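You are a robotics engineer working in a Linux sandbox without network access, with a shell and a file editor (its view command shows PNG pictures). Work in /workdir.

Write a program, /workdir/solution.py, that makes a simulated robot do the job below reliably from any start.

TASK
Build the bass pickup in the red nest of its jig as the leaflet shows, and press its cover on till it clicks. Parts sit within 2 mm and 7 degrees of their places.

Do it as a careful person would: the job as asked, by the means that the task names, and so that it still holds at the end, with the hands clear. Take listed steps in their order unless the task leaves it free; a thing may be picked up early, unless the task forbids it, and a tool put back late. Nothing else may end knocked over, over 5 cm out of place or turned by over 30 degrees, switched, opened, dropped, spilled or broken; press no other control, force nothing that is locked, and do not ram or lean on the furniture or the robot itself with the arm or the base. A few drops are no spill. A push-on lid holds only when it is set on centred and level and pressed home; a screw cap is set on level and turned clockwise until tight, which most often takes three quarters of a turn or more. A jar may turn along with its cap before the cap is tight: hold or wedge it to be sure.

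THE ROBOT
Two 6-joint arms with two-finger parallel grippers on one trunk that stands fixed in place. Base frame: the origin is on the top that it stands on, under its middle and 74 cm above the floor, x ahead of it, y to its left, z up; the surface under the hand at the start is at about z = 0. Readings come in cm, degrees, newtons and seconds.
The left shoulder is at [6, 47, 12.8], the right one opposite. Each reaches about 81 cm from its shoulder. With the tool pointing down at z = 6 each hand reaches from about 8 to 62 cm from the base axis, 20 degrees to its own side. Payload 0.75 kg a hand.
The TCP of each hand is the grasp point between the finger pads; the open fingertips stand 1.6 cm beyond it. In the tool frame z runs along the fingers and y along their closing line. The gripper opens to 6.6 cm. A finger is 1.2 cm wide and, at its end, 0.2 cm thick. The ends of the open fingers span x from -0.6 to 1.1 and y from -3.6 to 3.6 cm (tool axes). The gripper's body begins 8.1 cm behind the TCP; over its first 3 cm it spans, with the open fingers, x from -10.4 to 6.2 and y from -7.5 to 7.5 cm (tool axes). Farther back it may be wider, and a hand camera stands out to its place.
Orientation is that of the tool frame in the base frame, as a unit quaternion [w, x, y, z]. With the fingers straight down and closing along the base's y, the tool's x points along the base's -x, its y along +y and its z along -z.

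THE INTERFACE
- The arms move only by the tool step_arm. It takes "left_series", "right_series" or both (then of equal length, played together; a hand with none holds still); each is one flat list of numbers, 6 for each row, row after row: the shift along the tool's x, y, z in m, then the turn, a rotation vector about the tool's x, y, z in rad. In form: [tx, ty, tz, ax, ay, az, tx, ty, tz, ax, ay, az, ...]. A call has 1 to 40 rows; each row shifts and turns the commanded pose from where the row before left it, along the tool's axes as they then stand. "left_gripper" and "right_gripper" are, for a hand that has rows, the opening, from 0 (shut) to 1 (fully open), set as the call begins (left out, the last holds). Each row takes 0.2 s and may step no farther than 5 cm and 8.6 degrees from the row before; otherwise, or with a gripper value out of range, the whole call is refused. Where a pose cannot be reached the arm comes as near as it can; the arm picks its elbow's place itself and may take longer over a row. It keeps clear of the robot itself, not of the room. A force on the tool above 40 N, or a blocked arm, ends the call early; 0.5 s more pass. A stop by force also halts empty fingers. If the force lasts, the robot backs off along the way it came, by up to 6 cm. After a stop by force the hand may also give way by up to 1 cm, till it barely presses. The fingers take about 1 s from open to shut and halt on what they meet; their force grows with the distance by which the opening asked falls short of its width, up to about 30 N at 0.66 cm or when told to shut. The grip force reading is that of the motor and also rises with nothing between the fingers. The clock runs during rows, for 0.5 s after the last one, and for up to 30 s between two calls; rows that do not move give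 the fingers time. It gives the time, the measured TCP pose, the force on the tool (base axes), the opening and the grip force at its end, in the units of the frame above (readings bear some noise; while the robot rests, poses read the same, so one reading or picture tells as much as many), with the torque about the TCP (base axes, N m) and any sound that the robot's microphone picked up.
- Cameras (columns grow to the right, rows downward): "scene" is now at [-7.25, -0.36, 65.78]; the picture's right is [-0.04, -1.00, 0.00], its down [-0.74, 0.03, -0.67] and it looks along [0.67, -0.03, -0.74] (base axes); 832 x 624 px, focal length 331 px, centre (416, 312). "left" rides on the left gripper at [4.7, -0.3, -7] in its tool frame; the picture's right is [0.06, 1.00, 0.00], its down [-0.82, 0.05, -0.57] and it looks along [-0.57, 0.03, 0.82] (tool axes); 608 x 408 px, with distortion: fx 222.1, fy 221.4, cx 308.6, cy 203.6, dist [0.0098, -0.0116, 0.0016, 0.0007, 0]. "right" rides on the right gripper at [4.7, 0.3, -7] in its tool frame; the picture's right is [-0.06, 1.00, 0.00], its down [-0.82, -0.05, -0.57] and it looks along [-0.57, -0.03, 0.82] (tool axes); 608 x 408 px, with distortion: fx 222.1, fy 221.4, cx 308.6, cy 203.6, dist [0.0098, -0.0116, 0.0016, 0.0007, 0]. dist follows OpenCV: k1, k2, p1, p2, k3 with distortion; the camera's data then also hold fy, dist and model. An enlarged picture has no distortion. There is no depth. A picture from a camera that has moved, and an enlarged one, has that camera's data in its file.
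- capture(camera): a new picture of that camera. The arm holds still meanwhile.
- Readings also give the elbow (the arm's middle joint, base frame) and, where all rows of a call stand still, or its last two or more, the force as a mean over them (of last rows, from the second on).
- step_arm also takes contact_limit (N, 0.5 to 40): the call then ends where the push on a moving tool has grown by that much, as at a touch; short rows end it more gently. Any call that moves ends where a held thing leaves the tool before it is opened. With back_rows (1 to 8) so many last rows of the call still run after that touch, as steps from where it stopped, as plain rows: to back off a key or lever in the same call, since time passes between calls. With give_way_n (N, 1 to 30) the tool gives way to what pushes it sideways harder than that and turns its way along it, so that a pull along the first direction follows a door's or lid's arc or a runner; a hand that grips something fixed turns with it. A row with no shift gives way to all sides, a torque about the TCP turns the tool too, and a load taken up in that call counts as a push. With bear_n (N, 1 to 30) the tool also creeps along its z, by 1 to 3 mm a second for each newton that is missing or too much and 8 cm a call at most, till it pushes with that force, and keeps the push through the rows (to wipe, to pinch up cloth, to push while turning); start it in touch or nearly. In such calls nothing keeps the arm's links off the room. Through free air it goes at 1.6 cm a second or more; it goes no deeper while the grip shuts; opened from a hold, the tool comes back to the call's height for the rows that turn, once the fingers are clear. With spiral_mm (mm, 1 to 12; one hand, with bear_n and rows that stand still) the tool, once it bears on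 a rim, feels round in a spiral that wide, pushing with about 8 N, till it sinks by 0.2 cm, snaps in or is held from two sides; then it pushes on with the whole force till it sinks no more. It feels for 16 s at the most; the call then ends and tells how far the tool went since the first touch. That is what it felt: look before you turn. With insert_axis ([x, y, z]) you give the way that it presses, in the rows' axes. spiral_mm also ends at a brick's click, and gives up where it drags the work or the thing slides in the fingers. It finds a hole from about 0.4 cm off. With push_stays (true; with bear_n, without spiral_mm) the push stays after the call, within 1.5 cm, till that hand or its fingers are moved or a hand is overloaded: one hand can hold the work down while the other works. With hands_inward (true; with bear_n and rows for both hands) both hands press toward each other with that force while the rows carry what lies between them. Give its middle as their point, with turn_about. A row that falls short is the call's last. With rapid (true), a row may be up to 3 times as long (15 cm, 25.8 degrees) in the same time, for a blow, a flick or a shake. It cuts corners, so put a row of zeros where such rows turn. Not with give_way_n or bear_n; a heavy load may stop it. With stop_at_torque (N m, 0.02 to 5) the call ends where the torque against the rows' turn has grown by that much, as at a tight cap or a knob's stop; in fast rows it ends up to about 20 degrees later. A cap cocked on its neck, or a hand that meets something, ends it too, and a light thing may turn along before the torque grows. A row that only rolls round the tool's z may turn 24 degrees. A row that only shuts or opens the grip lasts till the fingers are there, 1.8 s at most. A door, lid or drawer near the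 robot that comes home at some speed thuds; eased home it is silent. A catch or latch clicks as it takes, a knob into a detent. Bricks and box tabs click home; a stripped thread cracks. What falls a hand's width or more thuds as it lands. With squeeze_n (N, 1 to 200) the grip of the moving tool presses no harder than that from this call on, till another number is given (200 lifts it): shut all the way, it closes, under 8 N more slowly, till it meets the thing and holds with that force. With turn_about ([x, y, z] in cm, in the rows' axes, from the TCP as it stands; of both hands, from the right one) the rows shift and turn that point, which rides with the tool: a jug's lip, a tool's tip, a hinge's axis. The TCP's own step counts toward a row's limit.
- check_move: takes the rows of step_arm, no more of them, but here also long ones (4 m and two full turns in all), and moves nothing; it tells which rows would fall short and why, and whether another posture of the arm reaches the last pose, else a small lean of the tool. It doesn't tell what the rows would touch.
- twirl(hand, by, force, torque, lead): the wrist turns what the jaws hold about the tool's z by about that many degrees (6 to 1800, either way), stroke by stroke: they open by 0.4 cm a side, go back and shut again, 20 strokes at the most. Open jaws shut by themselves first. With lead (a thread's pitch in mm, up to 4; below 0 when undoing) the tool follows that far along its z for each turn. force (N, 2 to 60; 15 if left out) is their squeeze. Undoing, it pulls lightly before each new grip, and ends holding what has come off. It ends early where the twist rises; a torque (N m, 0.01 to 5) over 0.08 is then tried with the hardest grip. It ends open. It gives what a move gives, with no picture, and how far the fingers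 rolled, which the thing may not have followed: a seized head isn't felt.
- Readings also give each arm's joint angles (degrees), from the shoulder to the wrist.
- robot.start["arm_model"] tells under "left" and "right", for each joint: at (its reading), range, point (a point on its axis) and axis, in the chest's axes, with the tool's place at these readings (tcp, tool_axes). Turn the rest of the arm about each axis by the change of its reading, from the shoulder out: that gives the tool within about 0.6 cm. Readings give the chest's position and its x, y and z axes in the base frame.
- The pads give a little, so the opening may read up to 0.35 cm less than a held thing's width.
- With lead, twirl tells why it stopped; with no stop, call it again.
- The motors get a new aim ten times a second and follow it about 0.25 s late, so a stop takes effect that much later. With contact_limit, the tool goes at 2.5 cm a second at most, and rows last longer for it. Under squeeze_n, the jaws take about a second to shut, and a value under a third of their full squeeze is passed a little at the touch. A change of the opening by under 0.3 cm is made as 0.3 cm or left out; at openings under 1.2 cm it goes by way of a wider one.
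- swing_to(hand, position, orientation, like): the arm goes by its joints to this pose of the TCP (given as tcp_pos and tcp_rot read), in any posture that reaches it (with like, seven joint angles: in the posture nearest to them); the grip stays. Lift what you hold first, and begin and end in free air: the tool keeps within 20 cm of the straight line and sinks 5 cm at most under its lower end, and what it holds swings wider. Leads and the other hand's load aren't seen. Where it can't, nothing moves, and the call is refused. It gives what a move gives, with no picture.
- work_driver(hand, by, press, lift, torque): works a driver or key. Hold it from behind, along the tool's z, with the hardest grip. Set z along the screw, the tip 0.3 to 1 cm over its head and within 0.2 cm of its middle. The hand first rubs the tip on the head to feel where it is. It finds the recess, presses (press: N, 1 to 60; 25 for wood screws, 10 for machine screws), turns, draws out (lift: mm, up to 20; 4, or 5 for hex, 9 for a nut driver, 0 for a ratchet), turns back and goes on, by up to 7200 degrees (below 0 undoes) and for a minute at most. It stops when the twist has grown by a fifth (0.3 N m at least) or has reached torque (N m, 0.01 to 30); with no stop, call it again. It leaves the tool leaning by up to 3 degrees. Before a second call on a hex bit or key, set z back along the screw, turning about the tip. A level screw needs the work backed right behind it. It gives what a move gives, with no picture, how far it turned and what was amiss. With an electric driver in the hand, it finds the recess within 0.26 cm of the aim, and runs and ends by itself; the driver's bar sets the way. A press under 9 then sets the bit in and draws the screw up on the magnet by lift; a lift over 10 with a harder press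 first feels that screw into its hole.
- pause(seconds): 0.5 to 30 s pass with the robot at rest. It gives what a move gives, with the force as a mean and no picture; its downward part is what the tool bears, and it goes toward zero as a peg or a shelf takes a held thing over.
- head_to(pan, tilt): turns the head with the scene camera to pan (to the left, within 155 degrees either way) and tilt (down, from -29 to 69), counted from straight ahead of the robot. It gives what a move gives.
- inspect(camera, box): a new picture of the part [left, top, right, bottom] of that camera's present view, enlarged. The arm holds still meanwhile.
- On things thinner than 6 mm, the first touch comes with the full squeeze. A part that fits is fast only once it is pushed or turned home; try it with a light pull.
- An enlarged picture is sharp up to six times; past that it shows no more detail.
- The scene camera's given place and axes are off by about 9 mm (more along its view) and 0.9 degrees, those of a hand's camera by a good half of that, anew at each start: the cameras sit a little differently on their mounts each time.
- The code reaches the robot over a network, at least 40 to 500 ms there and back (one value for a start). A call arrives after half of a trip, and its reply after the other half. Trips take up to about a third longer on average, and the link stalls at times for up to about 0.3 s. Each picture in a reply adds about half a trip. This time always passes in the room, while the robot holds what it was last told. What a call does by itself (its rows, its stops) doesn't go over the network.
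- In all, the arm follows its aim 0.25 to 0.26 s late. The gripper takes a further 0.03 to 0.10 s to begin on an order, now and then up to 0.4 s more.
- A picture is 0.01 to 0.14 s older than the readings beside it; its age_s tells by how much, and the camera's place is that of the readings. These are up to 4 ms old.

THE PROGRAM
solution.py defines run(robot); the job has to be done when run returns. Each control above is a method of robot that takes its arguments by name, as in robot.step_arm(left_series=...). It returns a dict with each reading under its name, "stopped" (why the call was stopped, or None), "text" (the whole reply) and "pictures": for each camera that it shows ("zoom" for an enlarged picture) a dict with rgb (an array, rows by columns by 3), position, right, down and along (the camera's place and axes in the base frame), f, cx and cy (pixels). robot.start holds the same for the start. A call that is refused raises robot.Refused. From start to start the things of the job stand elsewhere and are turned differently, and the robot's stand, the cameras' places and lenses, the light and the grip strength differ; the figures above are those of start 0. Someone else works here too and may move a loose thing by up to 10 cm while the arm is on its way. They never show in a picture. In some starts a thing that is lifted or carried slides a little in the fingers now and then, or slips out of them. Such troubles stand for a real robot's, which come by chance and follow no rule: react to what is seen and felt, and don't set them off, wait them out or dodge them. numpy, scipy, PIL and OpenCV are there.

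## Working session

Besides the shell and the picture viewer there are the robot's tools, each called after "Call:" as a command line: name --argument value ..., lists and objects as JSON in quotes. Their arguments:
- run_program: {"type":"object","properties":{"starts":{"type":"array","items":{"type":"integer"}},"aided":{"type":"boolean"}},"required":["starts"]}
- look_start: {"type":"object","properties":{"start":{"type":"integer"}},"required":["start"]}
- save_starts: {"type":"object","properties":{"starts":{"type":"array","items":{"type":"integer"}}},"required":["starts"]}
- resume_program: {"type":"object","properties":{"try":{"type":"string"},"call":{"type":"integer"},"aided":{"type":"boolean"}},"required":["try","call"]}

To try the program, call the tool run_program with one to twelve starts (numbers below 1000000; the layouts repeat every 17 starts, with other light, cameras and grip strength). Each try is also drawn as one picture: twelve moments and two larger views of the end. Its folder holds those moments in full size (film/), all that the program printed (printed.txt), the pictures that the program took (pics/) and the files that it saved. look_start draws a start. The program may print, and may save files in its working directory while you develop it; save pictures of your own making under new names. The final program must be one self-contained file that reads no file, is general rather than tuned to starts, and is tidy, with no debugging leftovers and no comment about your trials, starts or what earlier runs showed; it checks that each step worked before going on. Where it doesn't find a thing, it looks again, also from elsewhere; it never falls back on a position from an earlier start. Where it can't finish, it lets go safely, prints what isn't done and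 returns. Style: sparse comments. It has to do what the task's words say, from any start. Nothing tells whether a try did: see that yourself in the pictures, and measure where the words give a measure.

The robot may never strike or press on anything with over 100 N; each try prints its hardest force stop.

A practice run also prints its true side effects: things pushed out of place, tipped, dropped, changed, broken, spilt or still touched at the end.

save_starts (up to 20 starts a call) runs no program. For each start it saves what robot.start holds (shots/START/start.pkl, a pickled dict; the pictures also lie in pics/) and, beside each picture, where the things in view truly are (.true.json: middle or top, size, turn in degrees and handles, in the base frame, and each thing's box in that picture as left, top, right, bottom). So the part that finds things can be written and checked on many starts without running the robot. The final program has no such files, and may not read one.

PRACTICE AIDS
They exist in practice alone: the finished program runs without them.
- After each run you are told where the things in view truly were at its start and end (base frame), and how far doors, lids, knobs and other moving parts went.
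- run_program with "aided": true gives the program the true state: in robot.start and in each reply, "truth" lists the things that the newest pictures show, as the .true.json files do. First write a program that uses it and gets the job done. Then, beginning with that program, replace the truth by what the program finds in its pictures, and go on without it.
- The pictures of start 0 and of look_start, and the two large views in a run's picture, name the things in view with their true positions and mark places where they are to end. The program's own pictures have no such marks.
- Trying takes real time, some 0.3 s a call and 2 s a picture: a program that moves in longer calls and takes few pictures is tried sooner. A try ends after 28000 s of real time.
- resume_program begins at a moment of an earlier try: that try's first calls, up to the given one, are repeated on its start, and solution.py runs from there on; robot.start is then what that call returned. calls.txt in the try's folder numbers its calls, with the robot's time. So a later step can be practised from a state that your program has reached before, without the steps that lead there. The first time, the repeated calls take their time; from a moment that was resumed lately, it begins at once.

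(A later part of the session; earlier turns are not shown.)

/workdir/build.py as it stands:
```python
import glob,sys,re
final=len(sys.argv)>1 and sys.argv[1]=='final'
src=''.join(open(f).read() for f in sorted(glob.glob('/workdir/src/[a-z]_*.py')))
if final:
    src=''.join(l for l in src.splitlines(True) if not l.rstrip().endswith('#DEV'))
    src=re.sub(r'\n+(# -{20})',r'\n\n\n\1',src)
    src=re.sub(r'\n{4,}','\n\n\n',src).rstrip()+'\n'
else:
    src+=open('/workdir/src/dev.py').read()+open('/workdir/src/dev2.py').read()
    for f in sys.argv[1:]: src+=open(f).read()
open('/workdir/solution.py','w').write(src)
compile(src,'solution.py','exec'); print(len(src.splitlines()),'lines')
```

```bash
cd /workdir; cat src/j_bench.py
```

```text
# ---------------------------------------------------------------- keeping track of the table

CARRY_HEIGHT = 6.3
LOOKOUTS = ((22, 14, 180), (22, -14, 180), (39, 22, 180), (39, -22, 180),
            (32, 4, 90), (32, -4, -90), (30, 28, 90), (30, -28, -90))
COIL_FLOOR = GROOVE_FLOOR + BAR_HEIGHT
SNUG = spread(0.045, 0.01, 0.1, 0.5)


class Seat:
    """Where a part belongs on its carrier, from how high above that the way is tight, and how far it may slide in
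    by itself. Once the part is there, found is its pose on the jig."""

    def __init__(self, shape, carrier, U, entry, slide=0.0):
        self.shape, self.carrier, self.ideal, self.entry = shape, carrier, U, entry
        self.drops = np.arange(0, slide + 0.01, 0.05)
        self.found = None

    def place(self):
        return self.ideal if self.carrier is None else self.carrier.found @ self.ideal

    def rests_on(self, other):
        return self is other or self.carrier is not None and self.carrier.rests_on(other)


def leaflet():
    """The seats, step by step."""
    base = Seat(BASE, None, flat(0, 0, NEST_FLOOR), NEST_TOP - NEST_FLOOR)
    bars = [Seat(shape, base, flat(0, y, GROOVE_FLOOR), BASE_TOP - GROOVE_FLOOR)
            for shape, y in ((MAGNET, 0), (SPACER, SIDE_GROOVE), (SPACER, -SIDE_GROOVE))]
    coils = [Seat(COIL, base, flat(0, ROW * y, COIL_FLOOR), PIN_TOP - COIL_FLOOR, 0.5) for y in SIDES]
    depth = COIL_FLOOR + COIL_HEIGHT - BASE_TOP
    poles = [Seat(POLE, coil, flat(x, 0, BASE_TOP - COIL_FLOOR), depth, 1.2) for coil in coils for x in HOLES]
    return [[base], bars[:1], bars[1:], coils, poles, [Seat(COVER, base, flat(0, 0, FLANGE), 2.25)]]


def corners(shape, T):
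    return carry(T, shape.size * np.array(list(itertools.product((-0.5, 0.5), (-0.5, 0.5), (0, 1)))))


def at_height(H, z):
    return lifted(H, max(0, z - H[2, 3]))


def facing(arm, T):
    """The turn of a hand over T that leaves its wrist untwisted."""
    x, y, _ = arm.chain.shoulder - T[:3, 3]
    return np.arctan2(y, x)


def square_to(arm, T, turn):
    """An upright hand at T, turned by this or the opposite angle against it."""
    return flat(*T[:3, 3], facing(arm, T) + wrap(yaw_of(T) + turn - facing(arm, T), np.pi))


class Bench:
    """What the robot knows of the table, and its ways of looking at it."""

    def __init__(self, robot):
        self.robot, self.head = robot, Head()
        self.arms = [Arm(robot, side) for side in ("left", "right")]
        self.steps = leaflet()
        self.jig = self.rig = self.survey = self.given = None
        self.things, self.failures, self.phantoms, self.calibrated = [], [], [], []
        self.pans, self.dropped_at = [0, 15, -15], {}

    def seated(self):
        return [seat for step in self.steps for seat in step if seat.found is not None]

    def vacant(self):
        return [seat for step in self.steps for seat in step if seat.found is None]

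    def next_seats(self):
        """The vacant seats of the step that is due."""
        return [seat for seat in self.vacant() if any(seat in step and self.vacant()[0] in step for step in self.steps)]

    def missing(self, shape):
        wanted = [RACK, REST] + [seat.shape for seat in self.vacant()]
        return wanted.count(shape) - sum(thing.shape is shape for thing in self.things)

    def lost(self):
        return [shape for shape in (BASE, MAGNET, SPACER, COIL, POLE, COVER) if self.missing(shape) > 0]

    def built(self, J, but=None):
        return [(JIG, J)] + [(seat.shape, J @ seat.found) for seat in self.seated() if seat is not but]

    def placed(self, but=None):
        return self.built(self.jig.T) + [(thing.shape, thing.T) for thing in self.things if thing is not but]

    def room(self, but=None):
        return Room(self.placed(but), self.survey, self.arms, self.failures)

    def nearest_arm(self, T):
        return min(self.arms, key=lambda arm: norm(arm.chain.shoulder - T[:3, 3]))

    def park(self, arm):
        side = np.sign(arm.chain.shoulder[1])
        H = flat(28 if side > 0 else 22, 50 * side, 22, np.pi)
        if norm(arm.hand()[:3, 3] - H[:3, 3]) > 6:
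            hub = flat(27, 30 * side, 20, np.pi)
            arm.go(at_height(arm.hand(), 12), *([hub] if side * arm.hand()[1, 3] < 25 else []), H, pace=4.5)

    def travel(self, arm, goal, load=NO_LOAD, opening=None):
        """Takes a hand over the things to a pose above them, as low as the way is clear."""
        for other in self.arms:
            if other is not arm:
                self.park(other)
        room, start, options = self.room(), arm.hand(), []
        for height, via_hub in itertools.product((CARRY_HEIGHT, 9.5, 13), (False, True)):
            goals = [at_height(start, height), at_height(goal, height), goal]
            if via_hub:
                goals[1:1] = [pose((27, 0.35 * arm.chain.shoulder[1], height), H[:3, :3]) for H in (start, goal)]
            cost = 0.1 * height + 0.5 * via_hub
            if cost < min([c for c, _ in options], default=np.inf):
                path = arm.route(goals[:-1])[len(arm.route(goals[:1])) - 1:]
                options.append((cost + max(room.passage(arm.hand(q), arm.width, load) for q in path), goals))
        cost, goals = min(options, key=lambda option: option[0])
        if cost > 15:
            raise Trouble("there is no clear way for the hand")
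        trace(" travel", cost, len(goals), goals[0][2, 3], level=2)  #DEV
        arm.go(*goals, pace=2.5 if len(load) else 4.0, opening=opening)

    def measure_fingers(self, arm):
        """Finds where the camera sits on the hand, from the fingers at two openings."""
        T, doubt = HERE, arm.doubt[6:12, 6:12]
        for opening in (WIDEST / 2, WIDEST):
            arm.grip(opening)
            picture = self.robot.inspect(camera=arm.side, box=[194, 130, 424, 284])["pictures"]["zoom"]
            fit = locate(View(picture, arm.mount), [(finger_shape(arm.width), HERE)], T, doubt, tries=6)
            trace("fingers", arm.side, fit.score, gap(fit.T, HERE) * [1, 1, 1, 57, 57, 57])  #DEV
            T, doubt = fit.T, np.linalg.inv(np.linalg.inv(doubt) + fit.info)
        arm.mount, arm.doubt[6:12, 6:12] = inv(T) @ arm.mount, doubt + spread(0.02, 0.02, 0.1, 0.1)

    def calibrate(self, arm):
        """Looks at the jig from several postures, which tells the errors of the arm's readings."""
        out, seen = (self.jig.T[:3, 3] - arm.chain.shoulder)[:2], 0
        for turn, height, lean in ((0, 13, 0), (55, 10, 0), (0, 8, -20), (-55, 10, 0), (-20, 7, 12), (20, 7, 0)):
            H = flat(*self.jig.T[:2, 3], height, facing(arm, self.jig.T) + turn * DEG) @ pose(R=about_y(-lean * DEG))
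            H[:2, 3] += H[:2, 0] * height * np.tan((14 - lean) * DEG) - unit(out) * max(0, norm(out) - 58)
            arm.go(at_height(arm.hand(), height), H, pace=4.5)
            seen += self.sight(arm, self.jig) is not None
        trace("errors", arm.side, arm.errors[:6] * 57)  #DEV
        self.park(arm)
        if seen < 3:
            raise Trouble(f"the {arm.side} hand's camera does not show the jig")
        self.calibrated.append(arm)

    def overview(self):
        """A sharp picture of the whole table."""
        self.robot.head_to(pan=self.pans[0], tilt=61)
        lens, tiles = self.robot.start["pictures"]["scene"], []
        size = np.array(lens["rgb"].shape[1::-1])
        for middle in itertools.product((-0.52, -0.05, 0.42), (-0.2, 0.2)):
            box = [np.clip(size / 2 + lens["f"] * (middle + side * np.array([0.297, 0.223])), 0, size) for side in SIDES]
            tiles.append(self.robot.inspect(camera="scene", box=np.ravel(box).astype(int).tolist())["pictures"]["zoom"])
        self.given, self.survey = camera_pose(tiles[0]), None
        self.survey = Survey(mosaic(tiles), self.head.camera(self.given))

    def find_jig(self):
        fit = self.survey.jig()
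        if fit is None or fit.score < 0.4:
            self.pans.append(self.pans.pop(0))
            raise Trouble("the jig is not to be seen")
        self.jig = Thing(JIG, flat(*fit.T[:2, 3], 0, yaw_of(fit.T)), spread(5, 0.02, 0.05, 30))
        self.rig.add(self.head, self.given, self.survey, self.jig, fit)

    def misses(self, shape, T):
        """How often a close look has found no such thing there."""
        return sum(other is shape and norm(middle_of(shape, T) - middle) < 1.5 for other, middle in self.phantoms)

    def is_possible(self, shape, T):
        """Whether a thing can lie at T: before the leaflets, and not inside anything."""
        inside = sunk_in(shape, T, neighbours(self.placed(), T, 6)) > 0.45
        return not inside and not self.survey.in_leaflet(middle_of(shape, T))

    def strike_known(self, survey):
        for shape, T in self.placed():
            survey.strike(shape, T)
        survey.strike_big(self.survey.in_leaflet)

    def find_parts(self):
        """Adds to the things those that are missing and that the survey shows clearly."""
        survey, sightings = self.survey, []
        survey.camera = self.head.camera(self.given)
        survey.find_leaflets()
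        self.strike_known(survey)
        for shape in (RACK, BASE, COVER, COIL, REST, MAGNET, SPACER, POLE):
            if (count := self.missing(shape)) > 0:
                others = self.placed()
                fits = survey.matches(shape, count + sum(other is shape for other, _ in self.phantoms) // 2, others, 0.5)
                fits = [fit for fit in fits if self.misses(shape, fit.T) < 2 and not survey.in_leaflet(fit.T[:3, 3], 2)]
                for fit in fits[:count]:
                    self.things.append(resting(shape, fit.T, others, 0.35))
                    sightings.append((self.things[-1], fit))
                trace("found", shape.name, len(fits), "of", count, *[np.r_[fit.T[:3, 3], fit.score].round(1) for fit in fits])  #DEV
        for thing, fit in sightings:
            self.rig.add(self.head, self.given, survey, thing, fit)
        survey.camera = self.head.camera(self.given)

    def confirm(self, shape, T):
        """Takes close looks from two sides at what may be a lost part, and adds it to the things if it is one."""
        arm, room, (x, y, z) = self.nearest_arm(T), self.room(), middle_of(shape, T)
        poses = [arm.within_reach(flat(x, y, z + height, facing(arm, T) + turn * DEG))
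                 for height in (6, 9) for turn in (0, 45, -45, 90, -90)]
        costs = [room.passage(H, WIDEST) + min(arm.strain(H, 0), 3) + 0.1 * H[2, 3] for H in poses]
        poses = [poses[k] for k in np.argsort(costs) if costs[k] < 7]
        trace("SUSPECT", shape.name, T[:3, 3], lean_of(T), min(costs), true_near(middle_of(shape, T)))  #DEV
        with contextlib.suppress(Trouble):
            if poses:
                self.travel(arm, poses[0], opening=WIDEST)
                self.find(arm, resting(shape, T, self.placed(), 0.35, near=0.6), 0.53)
                self.survey.strike(shape, self.things[-1].T)
                for H in [H for H in poses if H[:2, 0] @ poses[0][:2, 0] < 0.5][:1]:
                    self.travel(arm, H)
                    self.sight(arm, self.things[-1], least=0.55)
                return
        self.phantoms.append((shape, middle_of(shape, T)))

    def search(self, survey, reach):
        """Follows up whatever in a wide view may be a lost part, within some reach of where it left the hand."""
        for shape in self.lost():
            def allowed(spot):
                near = shape not in self.dropped_at or norm((spot - self.dropped_at[shape][:3, 3])[:2]) < reach
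                return near and not self.survey.in_leaflet(spot)

            for fit in survey.suspects(shape, self.placed(), allowed):
                if allowed(middle_of(shape, fit.T)) and self.is_possible(shape, fit.T) and not self.misses(shape, fit.T):
                    self.confirm(shape, fit.T)
                if self.missing(shape) == 0:
                    break

    def look_round(self, x, y, height, yaw):
        """A wide view of a hand's camera, from high over a spot."""
        arm = self.nearest_arm(flat(x, y))
        self.travel(arm, flat(x, y, height, yaw), opening=WIDEST)
        size = np.array(arm.lens["rgb"].shape[1::-1])
        boxes = [np.r_[size * low, size * np.add(low, 0.42)] for low in itertools.product((0.1, 0.48), (0, 0.38))]
        tiles = [self.robot.inspect(camera=arm.side, box=box.astype(int).tolist())["pictures"]["zoom"] for box in boxes]
        note("tiles", side=arm.side, camera=arm.camera(arm.q), hulls=arm.finger_hulls(), placed=[(s.name, U) for s, U in self.placed()], lost=[s.name for s in self.lost()])  #DEV
        survey = Survey(mosaic(tiles), arm.camera(arm.q), arm.finger_hulls())
        self.strike_known(survey)
        return survey

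    def lookouts(self):
        """Poses to search from, each with a reach: over where a part left the hand, over the jig, and all over the table."""
        spots = [self.dropped_at[shape] for shape in self.lost() if shape in self.dropped_at]
        near = [((*T[:2, 3], 14, facing(self.nearest_arm(T), T) + turn * DEG), 14)
                for T in (*spots, self.jig.T) for turn in (45, -45)]
        far = [((x, y, 20, yaw * DEG), np.inf) for x, y, yaw in LOOKOUTS]
        return near + far if self.seated() or spots else far + near

    def take_stock(self, sure):
        """Takes the hands out of the way and finds anew all things but those that are sure."""
        for arm in self.arms:
            self.park(arm)
        if self.rig is None:
            for arm in self.arms:
                self.measure_fingers(arm)
            self.rig = Rig([self.head, *self.arms])
        self.overview()
        if self.jig is None:
            self.find_jig()
        for arm in self.arms:
            if arm not in self.calibrated:
                self.calibrate(arm)
        known, self.things = self.things, sure
        self.find_parts()
        for old in known:
            middle = middle_of(old.shape, old.T)
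            same = [new for new in self.things if new.shape is old.shape and norm(middle_of(new.shape, new.T) - middle) < 1]
            if same:
                same[0].relayed = old.relayed
            elif self.missing(old.shape) > 0:
                self.things.append(old)
        self.search(self.survey, 14)
        for lookout, reach in self.lookouts():
            if self.lost():
                with contextlib.suppress(Trouble):
                    self.search(self.look_round(*lookout), reach)
        if self.lost():
            self.phantoms = []

    def fit(self, arm, thing, view, doubt, others=()):
        near = [(shape, U) for shape, U in neighbours(self.placed(thing), thing.T, thing.shape.size[0] / 2 + 2)
                if U is not thing.T]
        fit = locate_closely(view, thing.shape, thing.T, self.rig.doubt(arm, arm.q, thing) + doubt, [*near, *others])
        trace(" sight", thing.shape.name, fit.score, fit.count, fit.surprise, gap(fit.T, thing.T) * [10, 10, 10, 57, 57, 57])  #DEV
        note("fit", shape=thing.shape.name, T=fit.T, prior=thing.T, doubt=self.rig.doubt(arm, arm.q, thing) + doubt, camera=view.camera, others=[(s.name, U) for s, U in near + list(others)], score=fit.score)  #DEV
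        return fit

    def accept(self, arm, thing, view, fit):
        T = self.rig.add(arm, arm.q, view, thing, fit)
        view.camera = arm.camera(arm.q)
        return T

    def sight(self, arm, thing, view=None, others=(), least=0.45):
        """Measures a thing with a hand's camera, and gives its pose as it is from the arm's present posture."""
        if view is None:
            off = np.sqrt(np.linalg.eigvalsh(self.rig.doubt(arm, arm.q, thing)[:3, :3])[-1])
            away = norm(thing.T[:3, 3] - arm.camera(arm.q)[:3, 3])
            view = arm.look(corners(thing.shape, thing.T), 15 + 2.5 * off / away * arm.lens["f"])
        fit = self.fit(arm, thing, view, 0, others)
        return self.accept(arm, thing, view, fit) if fit.score > least else None

    def find(self, arm, part, least=0.47):
        """Measures a part from above. If it lies otherwise than was thought, notes it anew and gives no pose."""
        shape, view = part.shape, arm.look(corners(part.shape, part.T), 35)
        self.things = [thing for thing in self.things if thing is not part]

        def worth(fit):
            endless = max(0, 0.58 - weakest_end(view, shape, fit.T, [])) if shape is SPACER else 0
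            return fit.score - endless - 0.3 * max(0, sunk_in(shape, fit.T, self.placed(), 94) - 0.25)

        fit = self.fit(arm, part, view, 0)
        rivals = [self.fit(arm, part, view, spread(0.5, 0.45, 4, 5))]
        if worth(fit) < 0.68:
            rivals += [self.fit(arm, Thing(shape, T, spread(0.5, 0.06, 1, 12)), view, 0)
                       for T in lies(shape, flat(*foot_of(shape, part.T), yaw_of(part.T)), view)]
            T = max(rivals, key=worth).T
            if props := neighbours(self.placed(), T, shape.size[0] / 2):
                rivals += [self.fit(arm, Thing(shape, U, spread(0.3, 0.15, 6, 5)), view, 0)
                           for U in leanings(shape, T, props, view)]
        best = max([fit] + [rival for rival in rivals if rival.count > 50 and self.is_possible(shape, rival.T)], key=worth)
        if worth(best) < least + SPACER_MARGIN * (shape is SPACER):
            self.phantoms.append((shape, middle_of(shape, part.T)))
            raise Trouble(f"the {shape.name} is not where it was")
        as_thought = worth(fit) > worth(best) - 0.1
        self.things.append(part if as_thought else resting(shape, best.T, self.placed(), 0.2))
        T = self.accept(arm, self.things[-1], view, fit if as_thought else best)
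        return T if as_thought else None

    def side_view(self, arm, height=CARRY_HEIGHT):
        """A slanting picture of the work from its long side."""
        H = square_to(arm, self.jig.T, np.pi / 2) @ pose((6, 0, height))
        self.travel(arm, H, opening=WIDEST)
        return arm.look(corners(JIG, self.jig.T), 0)

    def measure(self, view, J, seat, doubt, others=()):
        """Fits a part that is in or near its seat, given the jig's pose."""
        prior = J @ (seat.place() if seat.found is None else seat.found)
        fit = locate_closely(view, seat.shape, prior, doubt, [*self.built(J, seat), *others])
        trace("  measure", seat.shape.name, fit.score, fit.count, fit.surprise, gap(inv(J) @ fit.T, seat.place()) * [10, 10, 10, 57, 57, 57])  #DEV
        note("fit", shape=seat.shape.name, T=fit.T, prior=prior, doubt=doubt, camera=view.camera, others=[(s.name, U) for s, U in [*self.built(J, seat), *others]], score=fit.score)  #DEV
        return fit

    def check(self, view, J, seat):
        """Notes a seat as filled if its part shows in it, all the way down. Gives the best fit of the part there."""
        snug, free = (self.measure(view, J, seat, doubt) for doubt in (SNUG, spread(0.15, 0.15 + seat.entry / 3, 3, 2)))
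        through = shine_through(view, seat.shape, snug.T, self.built(J))
        rise = (corners(seat.shape, inv(J) @ free.T) - corners(seat.shape, seat.place()))[:, 2].max()
        if snug.score > max(0.52, 0.42 + through / 2) and (rise < 0.15 or snug.score > free.score - 0.03):
            self.record(seat, inv(J) @ snug.T)
        trace("CHECK", seat.shape.name, seat.found is not None, snug.score, through, free.score, rise, true_near(middle_of(seat.shape, J @ seat.place())))  #DEV
        return free

    def review(self):
        """After a setback at the jig, sees which of the seats that are due are filled. Gives parts that lie astray there."""
        arm, astray = self.nearest_arm(self.jig.T), []
        self.park(arm)
        view = self.side_view(arm, 9)
        J = self.follow(arm, view)
        for seat in self.next_seats():
            fit, built = self.check(view, J, seat), self.built(J)
            if seat.shape is COVER:
                seat.found = None
            shown = fit.score - shine_through(view, seat.shape, fit.T, built) / 2
            if seat.found is None and shown > 0.55 and sunk_in(seat.shape, fit.T, built) < 0.15 and not astray:
                astray.append(Thing(seat.shape, fit.T, spread(0.1, 0.15, 2, 2)))
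        return astray

    def record(self, seat, U):
        """Notes a seated part's pose on the jig; what it carries shifts along with it."""
        U = flat(*U[:2, 3], seat.place()[2, 3], yaw_of(U))
        if seat.found is not None:
            change = U @ inv(seat.found)
            for other in self.seated():
                if other.rests_on(seat):
                    other.found = change @ other.found
        seat.found = U

    def follow(self, arm, view, seat=None, extra=()):
        """Measures the jig, and the parts that carry a seat, which have some play. Gives the jig's pose."""
        J = self.sight(arm, self.jig, view, extra, 0.4)
        J = self.jig.T if J is None else J
        for other in self.seated():
            if seat is not None and seat.carrier is not None and seat.carrier.rests_on(other):
                fit = self.measure(view, J, other, SNUG, extra)
                if fit.score > 0.45 and fit.count > 40:
                    self.record(other, inv(J) @ fit.T)
        return J


def resting(shape, T, others, slack, near=5.0):
    """A thing seen near T, which most likely lies flat on the table or on a fixture."""
    k = np.abs(T[2, :3]).argmax()
    middle, foot = middle_of(shape, T), foot_of(shape, T)[2]
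    floors = [0] + [other.solids[0][1] for other, U in neighbours(others, T, 0.3) if other in (JIG, RACK)]
    floor = min(floors, key=lambda z: abs(z - foot))
    if abs(T[2, k]) < np.cos(2.5 * DEG) or abs(floor - foot) > slack:
        return Thing(shape, T, spread(near, 0.3, 4, 10 * near))
    R = rot(np.cross(T[:3, k] * np.sign(T[2, k]), UP)) @ T[:3, :3]
    T = pose(np.r_[middle[:2], floor + shape.size[k] / 2] - R[:, 2] * shape.size[2] / 2, R)
    return Thing(shape, T, spread(near, 0.04, 0.7, 1 if shape is POLE and k == 2 else 10 * near))
```

```bash
cd /workdir; cat src/k_job.py; cat src/dev.py src/dev2.py src/dev3.py
```

```text
# ---------------------------------------------------------------- the job

EASY, DETOUR = 4.0, 2.5
MOST_ROUNDS, MOST_SETBACKS = 80, 8
SLIDE, BUMP = np.array([[0.1, 0.03, 0.3, 0.6, 7.0, 0.6], [0.02, 0, 0.07, 0.1, 1.0, 0.1]]) * [1, 1, 1, DEG, DEG, DEG]
PRESSES = ((18, 0), (24, 0), (29, 0), (27, 2.5), (27, -2.5), (33, 0))


class Job(Bench):
    """Picks the parts up and puts them in their seats."""

    def __init__(self, robot):
        super().__init__(robot)
        self.carried, self.at_jig = None, False
        self.mishaps = (Trouble, robot.Refused, np.linalg.LinAlgError)

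    def loose(self):
        return [thing for thing in self.things if thing.shape not in (RACK, REST)]

    def free_ends(self, shape, room):
        """Poses on free spots of the table from which the jig is easy to reach, with their costs."""
        rim = np.vstack([circle(r).samples(0.8)[0] for r in (0.3, shape.size[0] / 4, shape.size[0] / 2 + 0.5)])
        shoulder, spots = self.nearest_arm(self.jig.T).chain.shoulder, []
        for x, y in itertools.product(np.arange(15, 44, 1.5), np.arange(-27, 31, 1.5)):
            P = np.c_[rim + [x, y], np.full(len(rim), 0.1)]
            if (free := room.distance(P)) > 0.4 and not self.survey.crowded(P).any():
                spots.append((3 * np.exp(-free / 1.2) + max(0, norm(shoulder[:2] - [x, y]) - 51) / 2, x, y))
        chosen = []
        for cost, x, y in sorted(spots):
            if all(np.hypot(x - a, y - b) > 5 for _, a, b in chosen):
                chosen.append((cost, x, y))
        ends = [(cost, flat(x, y, 0, yaw)) for cost, x, y in chosen[:12] for yaw in np.arange(12) * np.pi / 6]
        if shape is POLE:
            return ends + [(cost + 8, T @ inv(flank_of(POLE))) for cost, T in ends]
        return ends + [(cost + 1, on_edge(shape, T)) for cost, T in ends if shape in (MAGNET, COIL)]

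    def seat_move(self, parts, seat):
        ends = [(0, T) for T in likenesses(seat.shape, self.jig.T @ seat.place())]
        return best_move(self.arms, {part: self.room(part) for part in parts}, ends, seat)

    def relay(self, parts, bound=30.0):
        """The cheapest move of one of some parts to a free spot."""
        best = None
        for part in parts:
            room = self.room(part)
            move = best_move(self.arms, {part: room}, self.free_ends(part.shape, room), None, best.cost if best else bound)
            best = move or best
        return best

    def next_move(self):
        """The move that fills the next seat, or one that clears the way for it."""
        seat = self.vacant()[0]
        parts = [part for part in self.loose() if part.shape is seat.shape]
        if not parts:
            raise Trouble(f"no {seat.shape.name} is to be seen")
        on_jig = [part for part in self.loose() if JIG.solids[0][0].distance(carry(inv(self.jig.T), part.T[:3, 3])[:2]) < 0]
        in_way = [part for part in on_jig if part not in parts]
        if in_way:
            move = self.relay(in_way) or self.relay([part for part in self.loose() if touching(part, in_way)])
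        else:
            parts = on_jig or parts
            move = self.seat_move(parts, seat)
            if move is None or move.cost > EASY:
                near = [part for part in self.loose() if touching(part, parts) and not (move and part.relayed)]
                move = self.relay(near, move.cost - DETOUR if move else 30) or move
        if move is None:
            self.things = [thing for thing in self.things if thing not in (in_way or parts)]
            self.phantoms += [(part.shape, middle_of(part.shape, part.T)) for part in in_way or parts]
            raise Trouble(f"there is no way to get the {seat.shape.name} to its place")
        return move

    def take(self, move):
        """Picks a part up. Tells False if a closer look calls for a new plan."""
        arm, part, G = move.arm, move.part, move.turn @ move.G
        self.failures.append(part.T @ G)
        self.travel(arm, at_height(part.T @ G, part.T[2, 3] + 5.5), opening=move.opening)
        if (T := self.find(arm, part)) is None:
            self.failures.pop()
            return False
        near = [(part.shape, T)] + neighbours(self.placed(part), T @ G, 1.5)
        top = max(corners(shape, U)[:, 2].max() for shape, U in near)
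        rise = top + 0.5 - carry(T @ G, finger_points(move.opening))[:, 2].min()
        way = way_out(T @ G)
        arm.go(lifted(T @ G, rise, way))
        if (T := self.sight(arm, part)) is None:
            raise Trouble(f"the {part.shape.name} is not where it was")
        arm.trim(lifted(T @ G, rise, way), limits(0.09, 0.3, 1.0, 1.0), tries=5)
        arm.sink(T @ G, stride=0.7, way=way)
        arm.trim(T @ G, limits(0.11, 0.07, 1.6, 1.2), tries=10)
        trace(" at grasp", gap(arm.hand(), T @ G) * [10, 10, 10, 57, 57, 57])  #DEV
        if abs(gap(arm.hand(), T @ G)[2]) > 0.17:
            raise Trouble(f"the fingers do not get down beside the {part.shape.name}")
        self.carried = move
        self.things.remove(part)
        # Closing centres and squares the part; along the fingers it stays as it lay.
        move.held = move.taken = nudge(move.held, gap(inv(arm.hand()) @ T @ move.turn, move.held) * [1, 0, 1, 0, 1, 0])
        before = arm.hand()
        arm.grip(0, SQUEEZES.get(part.shape, 15))
        move.play = np.hypot(move.play, gap(inv(before) @ arm.hand(), HERE) * [0.7, 0, 0.7, 0, 0.7, 0])
        trace(" gripped", arm.width, arm.reply[arm.side + "_grasp_force"], gap(arm.hand(), T @ G) * [10, 10, 10, 57, 57, 57])  #DEV
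        if not move.width - 0.35 < arm.width < move.width + (0.6 if part.shape is BASE else 0.25):
            self.phantoms.append((part.shape, middle_of(part.shape, T)))
            self.let_go(move)
            raise Trouble(f"the {part.shape.name} is not in the fingers")
        arm.go(lifted(arm.hand(), 1.0))
        self.failures.pop()
        return True

    def in_hand(self, move, view):
        """Measures how the part sits in the fingers, where it may have slid. Tells whether it shows."""
        H = move.arm.hand()
        about_pads = lever((H @ move.taken)[:3, 3] - carry(H, 0.4 * UP)) @ both(H)
        doubts = [about_pads @ np.diag(play ** 2) @ about_pads.T for play in (move.play, np.hypot(move.play, SLIDE))]
        doubts[1] = doubts[1] + spread(0, 0.35, 0, 0)
        firm, slid = (locate_closely(view, move.shape, H @ move.taken, doubt) for doubt in doubts)
        rise = (carry(slid.T @ move.G, 0.4 * UP) - carry(firm.T @ move.G, 0.4 * UP))[2]
        margin = 0.35 if move.shape in (POLE, SPACER) else 0.12
        has_slid = slid.score > firm.score + margin and slid.count > 0.8 * firm.count and rise < 0.15
        fit, hold = (slid if has_slid else firm), np.linalg.inv(doubts[int(has_slid)])
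        # One picture tells little of how far away the part is.
        depth = np.r_[middle_of(move.shape, fit.T) - view.camera[:3, 3], 0, 0, 0] * 0.025 / move.shape.size[1]
        pitch = np.r_[0, 0, 0, H[:3, 1]] * 1.5 * DEG
        info, pull = fit.softened(np.outer(depth, depth) + np.outer(pitch, pitch))
        T = nudge(fit.T, np.linalg.solve(info + hold, pull + hold @ gap(H @ move.taken, fit.T)))
        trace("  in hand", firm.score, firm.count, gap(inv(H) @ T, move.taken) * [10, 10, 10, 57, 57, 57], "|", slid.score, slid.count, (gap(inv(H) @ slid.T, move.taken) * [10, 10, 10, 57, 57, 57])[[0, 2, 4]], "SLID" * int(has_slid), true_near(middle_of(move.shape, T)))  #DEV
        note("fit", shape=move.shape.name, T=fit.T, prior=H @ move.taken, doubt=doubts[0], camera=view.camera, others=[], score=fit.score)  #DEV
        if fit.score < 0.4 or not move.arm.holds():
            return False
        move.held = inv(H) @ T
        if has_slid:
            move.taken, move.play = move.held, np.hypot(move.play, 2 * BUMP)
        return True

    def let_go(self, move):
        move.arm.grip(loose_by(max(move.width, move.arm.width)))
        self.carried = None
        H = move.arm.hand()
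        move.arm.go(lifted(H, 0.6, way_out(H)), lifted(H, 3.5, way_out(H)), pace=1.0)

    def landing(self, move):
        """The hand's pose that sets a part on its spot; as level as the room allows, if the part has slid."""
        room, planned, floor = self.room(), move.end @ move.G, corners(move.shape, move.end)[:, 2].min()
        for share in (1, 0.7, 0.4, 0):
            H = nudge(planned, share * gap(move.end @ inv(move.held), planned))
            H = lifted(H, floor - corners(move.shape, H @ move.held)[:, 2].min())
            if room.cost(lifted(H, 0.3), loose_by(move.width))[0] + move.arm.strain(H, 0) < 12:
                break
        return H

    def set_down(self, move):
        arm, shape = move.arm, move.shape
        self.travel(arm, lifted(self.landing(move), 3), corners(shape, move.held))
        self.in_hand(move, arm.look(corners(shape, arm.hand() @ move.held)))
        H = self.landing(move)
        arm.go(lifted(H, 0.9))
        left = arm.sink(lifted(H, -0.4))
        trace(" set down", left - 0.4)  #DEV
        if left > 1.0 and len(self.failures) < 12:
            self.failures += [move.end @ move.G] * 4
            raise Trouble("something lies on the free spot")
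        T = arm.hand() @ move.held
        self.let_go(move)
        T = T if shape is POLE else flat(*T[:2, 3], 0, yaw_of(T))
        self.things.append(resting(shape, T, [], 1.0, near=0.3))
        self.things[-1].relayed = True

    def unload(self):
        """Sets down on the table what a hand still holds."""
        if (move := self.carried) is not None:
            move.arm.go(lifted(move.arm.hand(), 1.0))
            if move.arm.holds():
                room = self.room()
                _, end, _ = cheapest(move.arm, self.free_ends(move.shape, room), move.G, 40,
                                     lambda H: room.cost(H, loose_by(move.width)), np.inf)
                move.end = move.part.T @ move.turn if end is None else end
                self.set_down(move)
            else:
                self.carried, self.dropped_at[move.shape] = None, move.arm.hand()

    def line_up(self, move, turn):
        """Looks at a held part over its seat. Gives the pose to which it has to go, and how far it has to slide."""
        arm, seat = move.arm, move.seat
        nest = corners(BASE, self.jig.T @ flat(0, 0, NEST_FLOOR))
        view = arm.look(np.vstack([nest, corners(seat.shape, arm.hand() @ move.held)]))
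        if not self.in_hand(move, view):
            raise Trouble(f"the {seat.shape.name} does not sit in the fingers")
        T = self.follow(arm, view, seat, [(seat.shape, arm.hand() @ move.held)]) @ seat.place() @ turn
        cost, drop = self.room().cost(lifted(T, 0.08) @ inv(move.held), loose_by(move.width), seat.drops)
        if cost + arm.strain(T @ inv(move.held), 0) == np.inf:
            raise Trouble(f"the {seat.shape.name} has slid too far in the fingers")
        return T, drop and min(drop + 0.08, seat.drops[-1])

    def insert(self, move):
        """Lowers a part lightly into its seat, and tries again where it meets the rim."""
        arm, seat, shape = move.arm, move.seat, move.shape
        turn = yaw_of(inv(self.jig.T @ seat.place()) @ move.end)
        turn = flat(0, 0, 0, turn if shape is POLE else np.pi * round(turn / np.pi))
        tolerance = limits(0.06, 0.15, 1.2, 10) if shape is POLE else limits(0.045, 0.15, 0.6, 0.3)
        self.travel(arm, lifted(self.jig.T @ seat.place() @ turn, seat.entry + 1.2) @ inv(move.held), corners(shape, move.held))
        T, _ = self.line_up(move, turn)
        self.failures.append(move.end @ move.G)
        for attempt in range(10):
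            arm.go(lifted(T, seat.entry + 0.28) @ inv(move.held))
            T, drop = self.line_up(move, turn)
            arm.trim(lifted(T, seat.entry + 0.2), tolerance, move.held, 5)
            left = arm.sink(lifted(T, drop), move.held)
            trace(" sunk", shape.name, left, drop, gap(arm.hand() @ move.held, T) * [10, 10, 10, 57, 57, 57])  #DEV
            if left + drop < seat.entry - max(0.2 - 0.015 * attempt, 0.14) and left < (0.65 if shape is COVER else 0.2):
                self.failures.pop()
                return self.let_go(move)
            move.play = np.hypot(move.play, BUMP)
        raise Trouble(f"the {shape.name} does not go in")

    def press(self, T, shape, force, along=0.0):
        """Presses with the shut fingers on a part at T."""
        top = T @ pose((along, 0, shape.size[2]))
        arm = self.nearest_arm(top)
        H = square_to(arm, top, 0)
        self.travel(arm, lifted(H, 2.5), opening=0)
        arm.go(lifted(H, 1.2))
        arm.trim(lifted(H, 1.2), limits(0.1, 0.3, 2, 3))
        left = arm.sink(lifted(H, -0.2)) - 0.2
        trace(" touch at", left)  #DEV
        if left < 0.5:
            arm.push(force)
        arm.go(lifted(arm.hand(), 0.8), lifted(H, 2.5))
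        if not -0.15 < left < 0.5:
            raise Trouble(f"the {shape.name} is not at the height where it should be pressed")

    def press_cover(self, seat):
        for force, along in PRESSES:
            if not any(arm.heard_click for arm in self.arms):
                self.press(self.jig.T @ seat.place(), COVER, force, along)
        if not any(arm.heard_click for arm in self.arms):
            raise Trouble("the cover does not click")
        self.record(seat, seat.place())

    def see_home(self, arm, seat):
        """Looks from the side at a part that was let go of, and gives it a light push if it has stuck on its way."""
        for pushed in (False, True):
            view = self.side_view(arm)
            fit = self.check(view, self.follow(arm, view, seat, [(seat.shape, self.jig.T @ seat.place())]), seat)
            if seat.found is not None:
                return
            off = gap(fit.T, self.jig.T @ seat.place())
            if pushed or fit.score < 0.6 or not 0.1 < off[2] < seat.entry - 0.2 or norm(off[:2]) > 0.12:
                raise Trouble(f"the {seat.shape.name} is not in its place")
            self.press(fit.T, seat.shape, 8)

    def make(self, move):
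        if move.seat is None:
            return self.set_down(move)
        self.at_jig = True
        for arm in self.arms:
            arm.heard_click = False
        self.insert(move)
        if move.shape is COVER:
            self.press_cover(move.seat)
        else:
            self.see_home(move.arm, move.seat)
        self.at_jig = False

    def recover(self):
        """Sets down what a hand still holds, and finds out afresh where everything is."""
        self.unload()
        astray = self.review() if self.at_jig else []
        self.at_jig = False
        self.take_stock(astray)

    def build(self):
        """Works move by move till the job is done, or till setbacks follow each other for too long."""
        setbacks, stale, trouble = 0, True, None
        for _ in range(MOST_ROUNDS):
            if not self.vacant() or setbacks >= MOST_SETBACKS:
                break
            before = len(self.vacant())
            try:
                if stale:
                    self.recover()
                    stale = False
                move = self.next_move()
                trace("MOVE" if move.seat else "RELAY", move.shape.name, move.arm.side, move.cost, move.part.T[:3, 3].round(1), move.end[:2, 3].round(1), "G", (gap(move.G, HERE) * [1, 1, 1, 57, 57, 57])[[0, 2, 4, 5]].round(1), move.opening)  #DEV
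                if self.take(move):
                    self.make(move)
                else:
                    setbacks += 0.5
            except self.mishaps as error:
                trace("TROUBLE", error, level=0)  #DEV
                setbacks, stale, trouble = setbacks + 1, True, error
            if len(self.vacant()) < before:
                setbacks = 0
        return trouble

    def withdraw(self):
        for action in (self.unload, *(functools.partial(self.park, arm) for arm in self.arms)):
            try:
                action()
            except self.mishaps as trouble:
                print("While withdrawing:", trouble)


def touching(part, others):
    """Whether a part is one of some others, or within a finger's room of one."""
    P = carry(part.T, part.shape.P[::4])
    return any(other.shape.distance(carry(inv(other.T), P)).min() < 1.5 for other in others)


def run(robot):
    job = Job(robot)
    trouble = job.build()
    job.withdraw()
    if job.vacant():
        print("Not done:", ", ".join(seat.shape.name for seat in job.vacant()), "- at last,", trouble)
    else:
        print("The pickup is built, and its cover has clicked home.")
import pickle as _pickle, cv2 as _cv2
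class Logged:
    """Development wrapper: records every call and picture."""
    def __init__(s, robot):
        s._r = robot; s.start = robot.start; s.Refused = robot.Refused; s.log = []; s.n = 0; s.tag = ''; s.truth = []
        s._f = open('log.pkl', 'wb'); s._put('start', {}, robot.start)
    def _put(s, name, k, r):
        q = {a: b for a, b in r.items() if a != 'pictures'}; q['pictures'] = {}
        for c, p in r.get('pictures', {}).items():
            q['pictures'][c] = {a: b for a, b in p.items() if a != 'rgb'}
            q['pictures'][c]['file'] = f'p{s.n:04d}_{c}.jpg'
            _cv2.imwrite(f'p{s.n:04d}_{c}.jpg', p['rgb'][:, :, ::-1], [1, 97, _cv2.IMWRITE_JPEG_SAMPLING_FACTOR, _cv2.IMWRITE_JPEG_SAMPLING_FACTOR_444])
            p['n'] = s.n
        if r.get('truth'): s.truth = r['truth']
        _pickle.dump((s.n, name, k, q, s.tag), s._f); s._f.flush(); s.n += 1
    def note(s, name, data):
        _pickle.dump((s.n, 'note', name, data, s.tag), s._f); s._f.flush()
    def __getattr__(s, name):
        def call(**k):
            r = getattr(s._r, name)(**k); s._put(name, k, r); return r
        return call

LOUD = 1
_R = None
def trace(*a, level=1):
    s = ' '.join(np.array2string(np.asarray(x, float), precision=2, suppress_small=True, separator=' ') if isinstance(x, np.ndarray)
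                 else f'{x:.2f}' if isinstance(x, float) else str(x) for x in a)
    if _R is not None:
        with open('trace.txt', 'a') as f: f.write(f'{_R.n:4d} {s}\n')
    if level < LOUD: print(s)
def note(name, **data):
    if _R is not None: _R.note(name, data)
def true_near(p):
    if _R is None or not _R.truth: return ''
    t = min([t for t in _R.truth if 'centre' in t], key=lambda t: norm(np.array(t['centre']) - p))
    return f"TRUE {t['name']} {(np.array(t['centre']) - p).round(2).tolist()} tilt {t.get('tilt')}"
_run = run
def run(robot):
    global _R
    import time, traceback
    _R = Logged(robot); t0 = time.time()
    try: _run(_R)
    except Exception:
        trace(traceback.format_exc()); print(traceback.format_exc()[-600:])
    print(f'calls {_R.n} real {time.time()-t0:.0f}s cpu {time.process_time():.0f}s')

import random as _random
_insert = Job.insert
def _letting_go(self, move):
    if not hasattr(self, 'todo'):
        self.dice = _random.Random(repr(self.robot.start['left_tcp_pos']) + repr(self.robot.start['pictures']['scene']['f']))
        self.todo = self.dice.sample([BASE, MAGNET, SPACER, COIL, COVER], 3) + [POLE]
    if move.shape in self.todo and self.dice.random() < 1.6 / sum(s.shape is move.shape for s in self.vacant()):
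        self.todo.remove(move.shape)
        arm, goal = move.arm, at_height(move.end @ move.G, CARRY_HEIGHT)
        goal = goal.copy(); goal[:2, 3] += unit(arm.hand()[:2, 3] - goal[:2, 3]) * self.dice.uniform(0, 9)
        self.travel(arm, goal, corners(move.shape, move.held))
        arm.grip(min(move.width + 1.0, WIDEST))
        raise Trouble(f"PRACTICE DROP {move.shape.name} {(goal[:2, 3] - self.jig.T[:2, 3]).round(0)}")
    _insert(self, move)
Job.insert = _letting_go
```

```bash
cd /workdir; python3 build.py final; cp solution.py solution_final_ctx10a.py; head -30 runs/030_start326/trace.txt; ls runs/030_start326 | head -30; grep -h "fingers " runs/0[2-3]*/trace.txt | grep -v TROUBLE | awk '{print $3, $4}' | sort -k2 -n | head -40
```

```text
2222 lines
   7 fingers left 0.71 [-0.22 -0.58  0.59  0.45  0.09 -1.55]
   9 fingers left 0.12 [-0.22 -0.58  0.6   0.54  0.14 -1.63]
  11 fingers right 0.96 [ 0.56 -0.27  0.87  0.41 -0.13 -0.04]
  13 fingers right 0.81 [ 0.54 -0.27  0.84  0.75 -0.07 -0.32]
  22  sight jig 0.86 550 7.44 [  9.12  -6.58 -23.43   1.33  -1.7    4.14]
  24  sight jig 0.26 540 13.04 [3.21 1.92 0.8  0.11 1.08 0.03]
  26  sight jig 0.48 564 30.46 [ 4.97 -0.74  3.76 -0.09 -0.45  0.5 ]
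  28  sight jig 0.22 531 11.02 [-0.94 -2.51  1.97  0.26  0.16  0.01]
  30  sight jig 0.93 487 32.24 [-1.08 -4.21  2.93  0.45 -0.77  0.13]
  32  sight jig 0.46 516 16.03 [ 2.11  0.65 -1.22  0.22  0.05 -0.01]
  32 errors left [-0.01 -3.08  0.99 -1.19  1.76  3.77]
  35  sight jig 0.88 592 2.29 [  5.38 -15.4   -2.99  -3.09  -0.85   4.3 ]
  37  sight jig 0.92 555 1.58 [ 0.19  0.34 -0.02  0.02  0.68  0.06]
  39  sight jig 0.83 592 0.43 [ 0.48  0.45  0.3  -0.14 -0.11 -0.02]
  41  sight jig 0.89 525 1.73 [ 0.29 -0.49 -0.31 -0.24 -0.26  0.03]
  43  sight jig 0.93 458 1.50 [ 0.2   0.49  0.17  0.05 -0.24  0.05]
  45  sight jig 0.91 540 0.38 [ 0.15  0.17 -0.1   0.02  0.05  0.07]
  45 errors right [ 0.02 -0.22  0.01  1.8  -2.48  4.12]
  46 found rack 1 of 1 [ 28.1 -16.2   0.1   0.9]
  46 found base plate 1 of 1 [ 9.9 18.4 -0.   0.9]
  46 found cover 1 of 1 [ 47.2 -17.8   0.    0.8]
  46 found coil 2 of 2 [15.3  1.7  0.   0.9] [33.1 24.3 -0.1  0.9]
  46 found rest 1 of 1 [25.6 19.8 -0.1  0.7]
  46 found magnet 1 of 1 [27.  -0.3  0.3  0.9]
  46 found spacer 2 of 2 [21.9  3.1  0.1  0.9] [43.1 -0.5 -0.1  0.8]
  46 found pole piece 8 of 8 [41.4 -8.4  0.   0.8] [ 18.2 -24.    0.    0.8] [ 37.9 -15.2   0.    0.7] [ 37.6 -24.7   0.    0.7] [20.9 -6.9  0.   0.7] [46.1 -8.4  0.   0.7] [ 35.  -16.    0.    0.7] [11.4 -5.3  0.   0.6]
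  46 MOVE base plate left 0.06 [ 9.9 18.3 -0. ] [34.3  3.4] G [0.  0.3 0.  0. ] 5.80
  46  travel 0.63 3 22.12
  48  sight base plate 0.30 576 0.54 [-1.01 -0.77  0.   -0.06 -0.08  0.03]
  48  sight base plate 0.90 576 5.89 [ -0.92  -0.42 -11.13   0.25  -0.2   -0.08]
calls.txt
film
film.png
log.pkl
p0000_left.jpg
p0000_right.jpg
p0000_scene.jpg
p0006_zoom.jpg
p0008_zoom.jpg
p0010_zoom.jpg
p0012_zoom.jpg
p0014_zoom.jpg
p0015_zoom.jpg
p0016_zoom.jpg
p0017_zoom.jpg
p0018_zoom.jpg
p0019_zoom.jpg
p0021_zoom.jpg
p0023_zoom.jpg
p0025_zoom.jpg
p0027_zoom.jpg
p0029_zoom.jpg
p0031_zoom.jpg
p0034_zoom.jpg
p0036_zoom.jpg
p0038_zoom.jpg
p0040_zoom.jpg
p0042_zoom.jpg
p0044_zoom.jpg
p0047_zoom.jpg
left 0.12
left 0.71
right 0.81
right 0.82
left 0.83
right 0.83
right 0.83
right 0.84
right 0.84
left 0.85
right 0.85
right 0.85
right 0.85
left 0.86
left 0.87
right 0.87
left 0.88
left 0.88
right 0.88
right 0.88
right 0.88
right 0.88
left 0.89
left 0.89
right 0.89
right 0.89
right 0.89
right 0.89
right 0.89
left 0.90
right 0.90
right 0.90
right 0.90
right 0.90
left 0.91
left 0.91
right 0.91
right 0.91
right 0.91
right 0.91
```

```bash
cd /workdir; cat ld.py; python3 - <<'E'
import cv2,numpy as np
d='runs/030_start326/'
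ims=[cv2.imread(d+f'p{n:04d}_zoom.jpg') for n in (6,8,10,12)]
print([i.shape for i in ims])
cv2.imwrite('v/a.png',np.vstack([np.hstack(ims[:2]),np.hstack(ims[2:])]))
E
```

```text
import pickle,cv2,numpy as np,glob
np.set_printoptions(precision=2,suppress=True,linewidth=200)
def load(d):
    out=[]
    with open(f'{d}/log.pkl','rb') as f:
        while True:
            try: out.append(pickle.load(f))
            except Exception: break
    return out
def pic(d,e):
    p=dict(list(e[3]['pictures'].values())[0]); p['rgb']=cv2.imread(f"{d}/{p['file']}")[:,:,::-1].copy(); p['n']=e[0]; return p
def show(name,ims,cols=2,scale=1.0):
    ims=[cv2.resize(i,None,fx=scale,fy=scale,interpolation=cv2.INTER_AREA) if scale!=1 else i for i in ims]
    h=max(i.shape[0] for i in ims); w=max(i.shape[1] for i in ims); rows=(len(ims)+cols-1)//cols
    W=np.zeros((h*rows,w*cols,3),np.uint8)
    for k,i in enumerate(ims):
        if i.ndim==2: i=np.dstack([i]*3)
        W[(k//cols)*h:(k//cols)*h+i.shape[0],(k%cols)*w:(k%cols)*w+i.shape[1]]=i
    cv2.imwrite(f'/workdir/v/{name}.png',W[:,:,::-1])
[(410, 608, 3), (410, 608, 3), (410, 608, 3), (410, 608, 3)]
```

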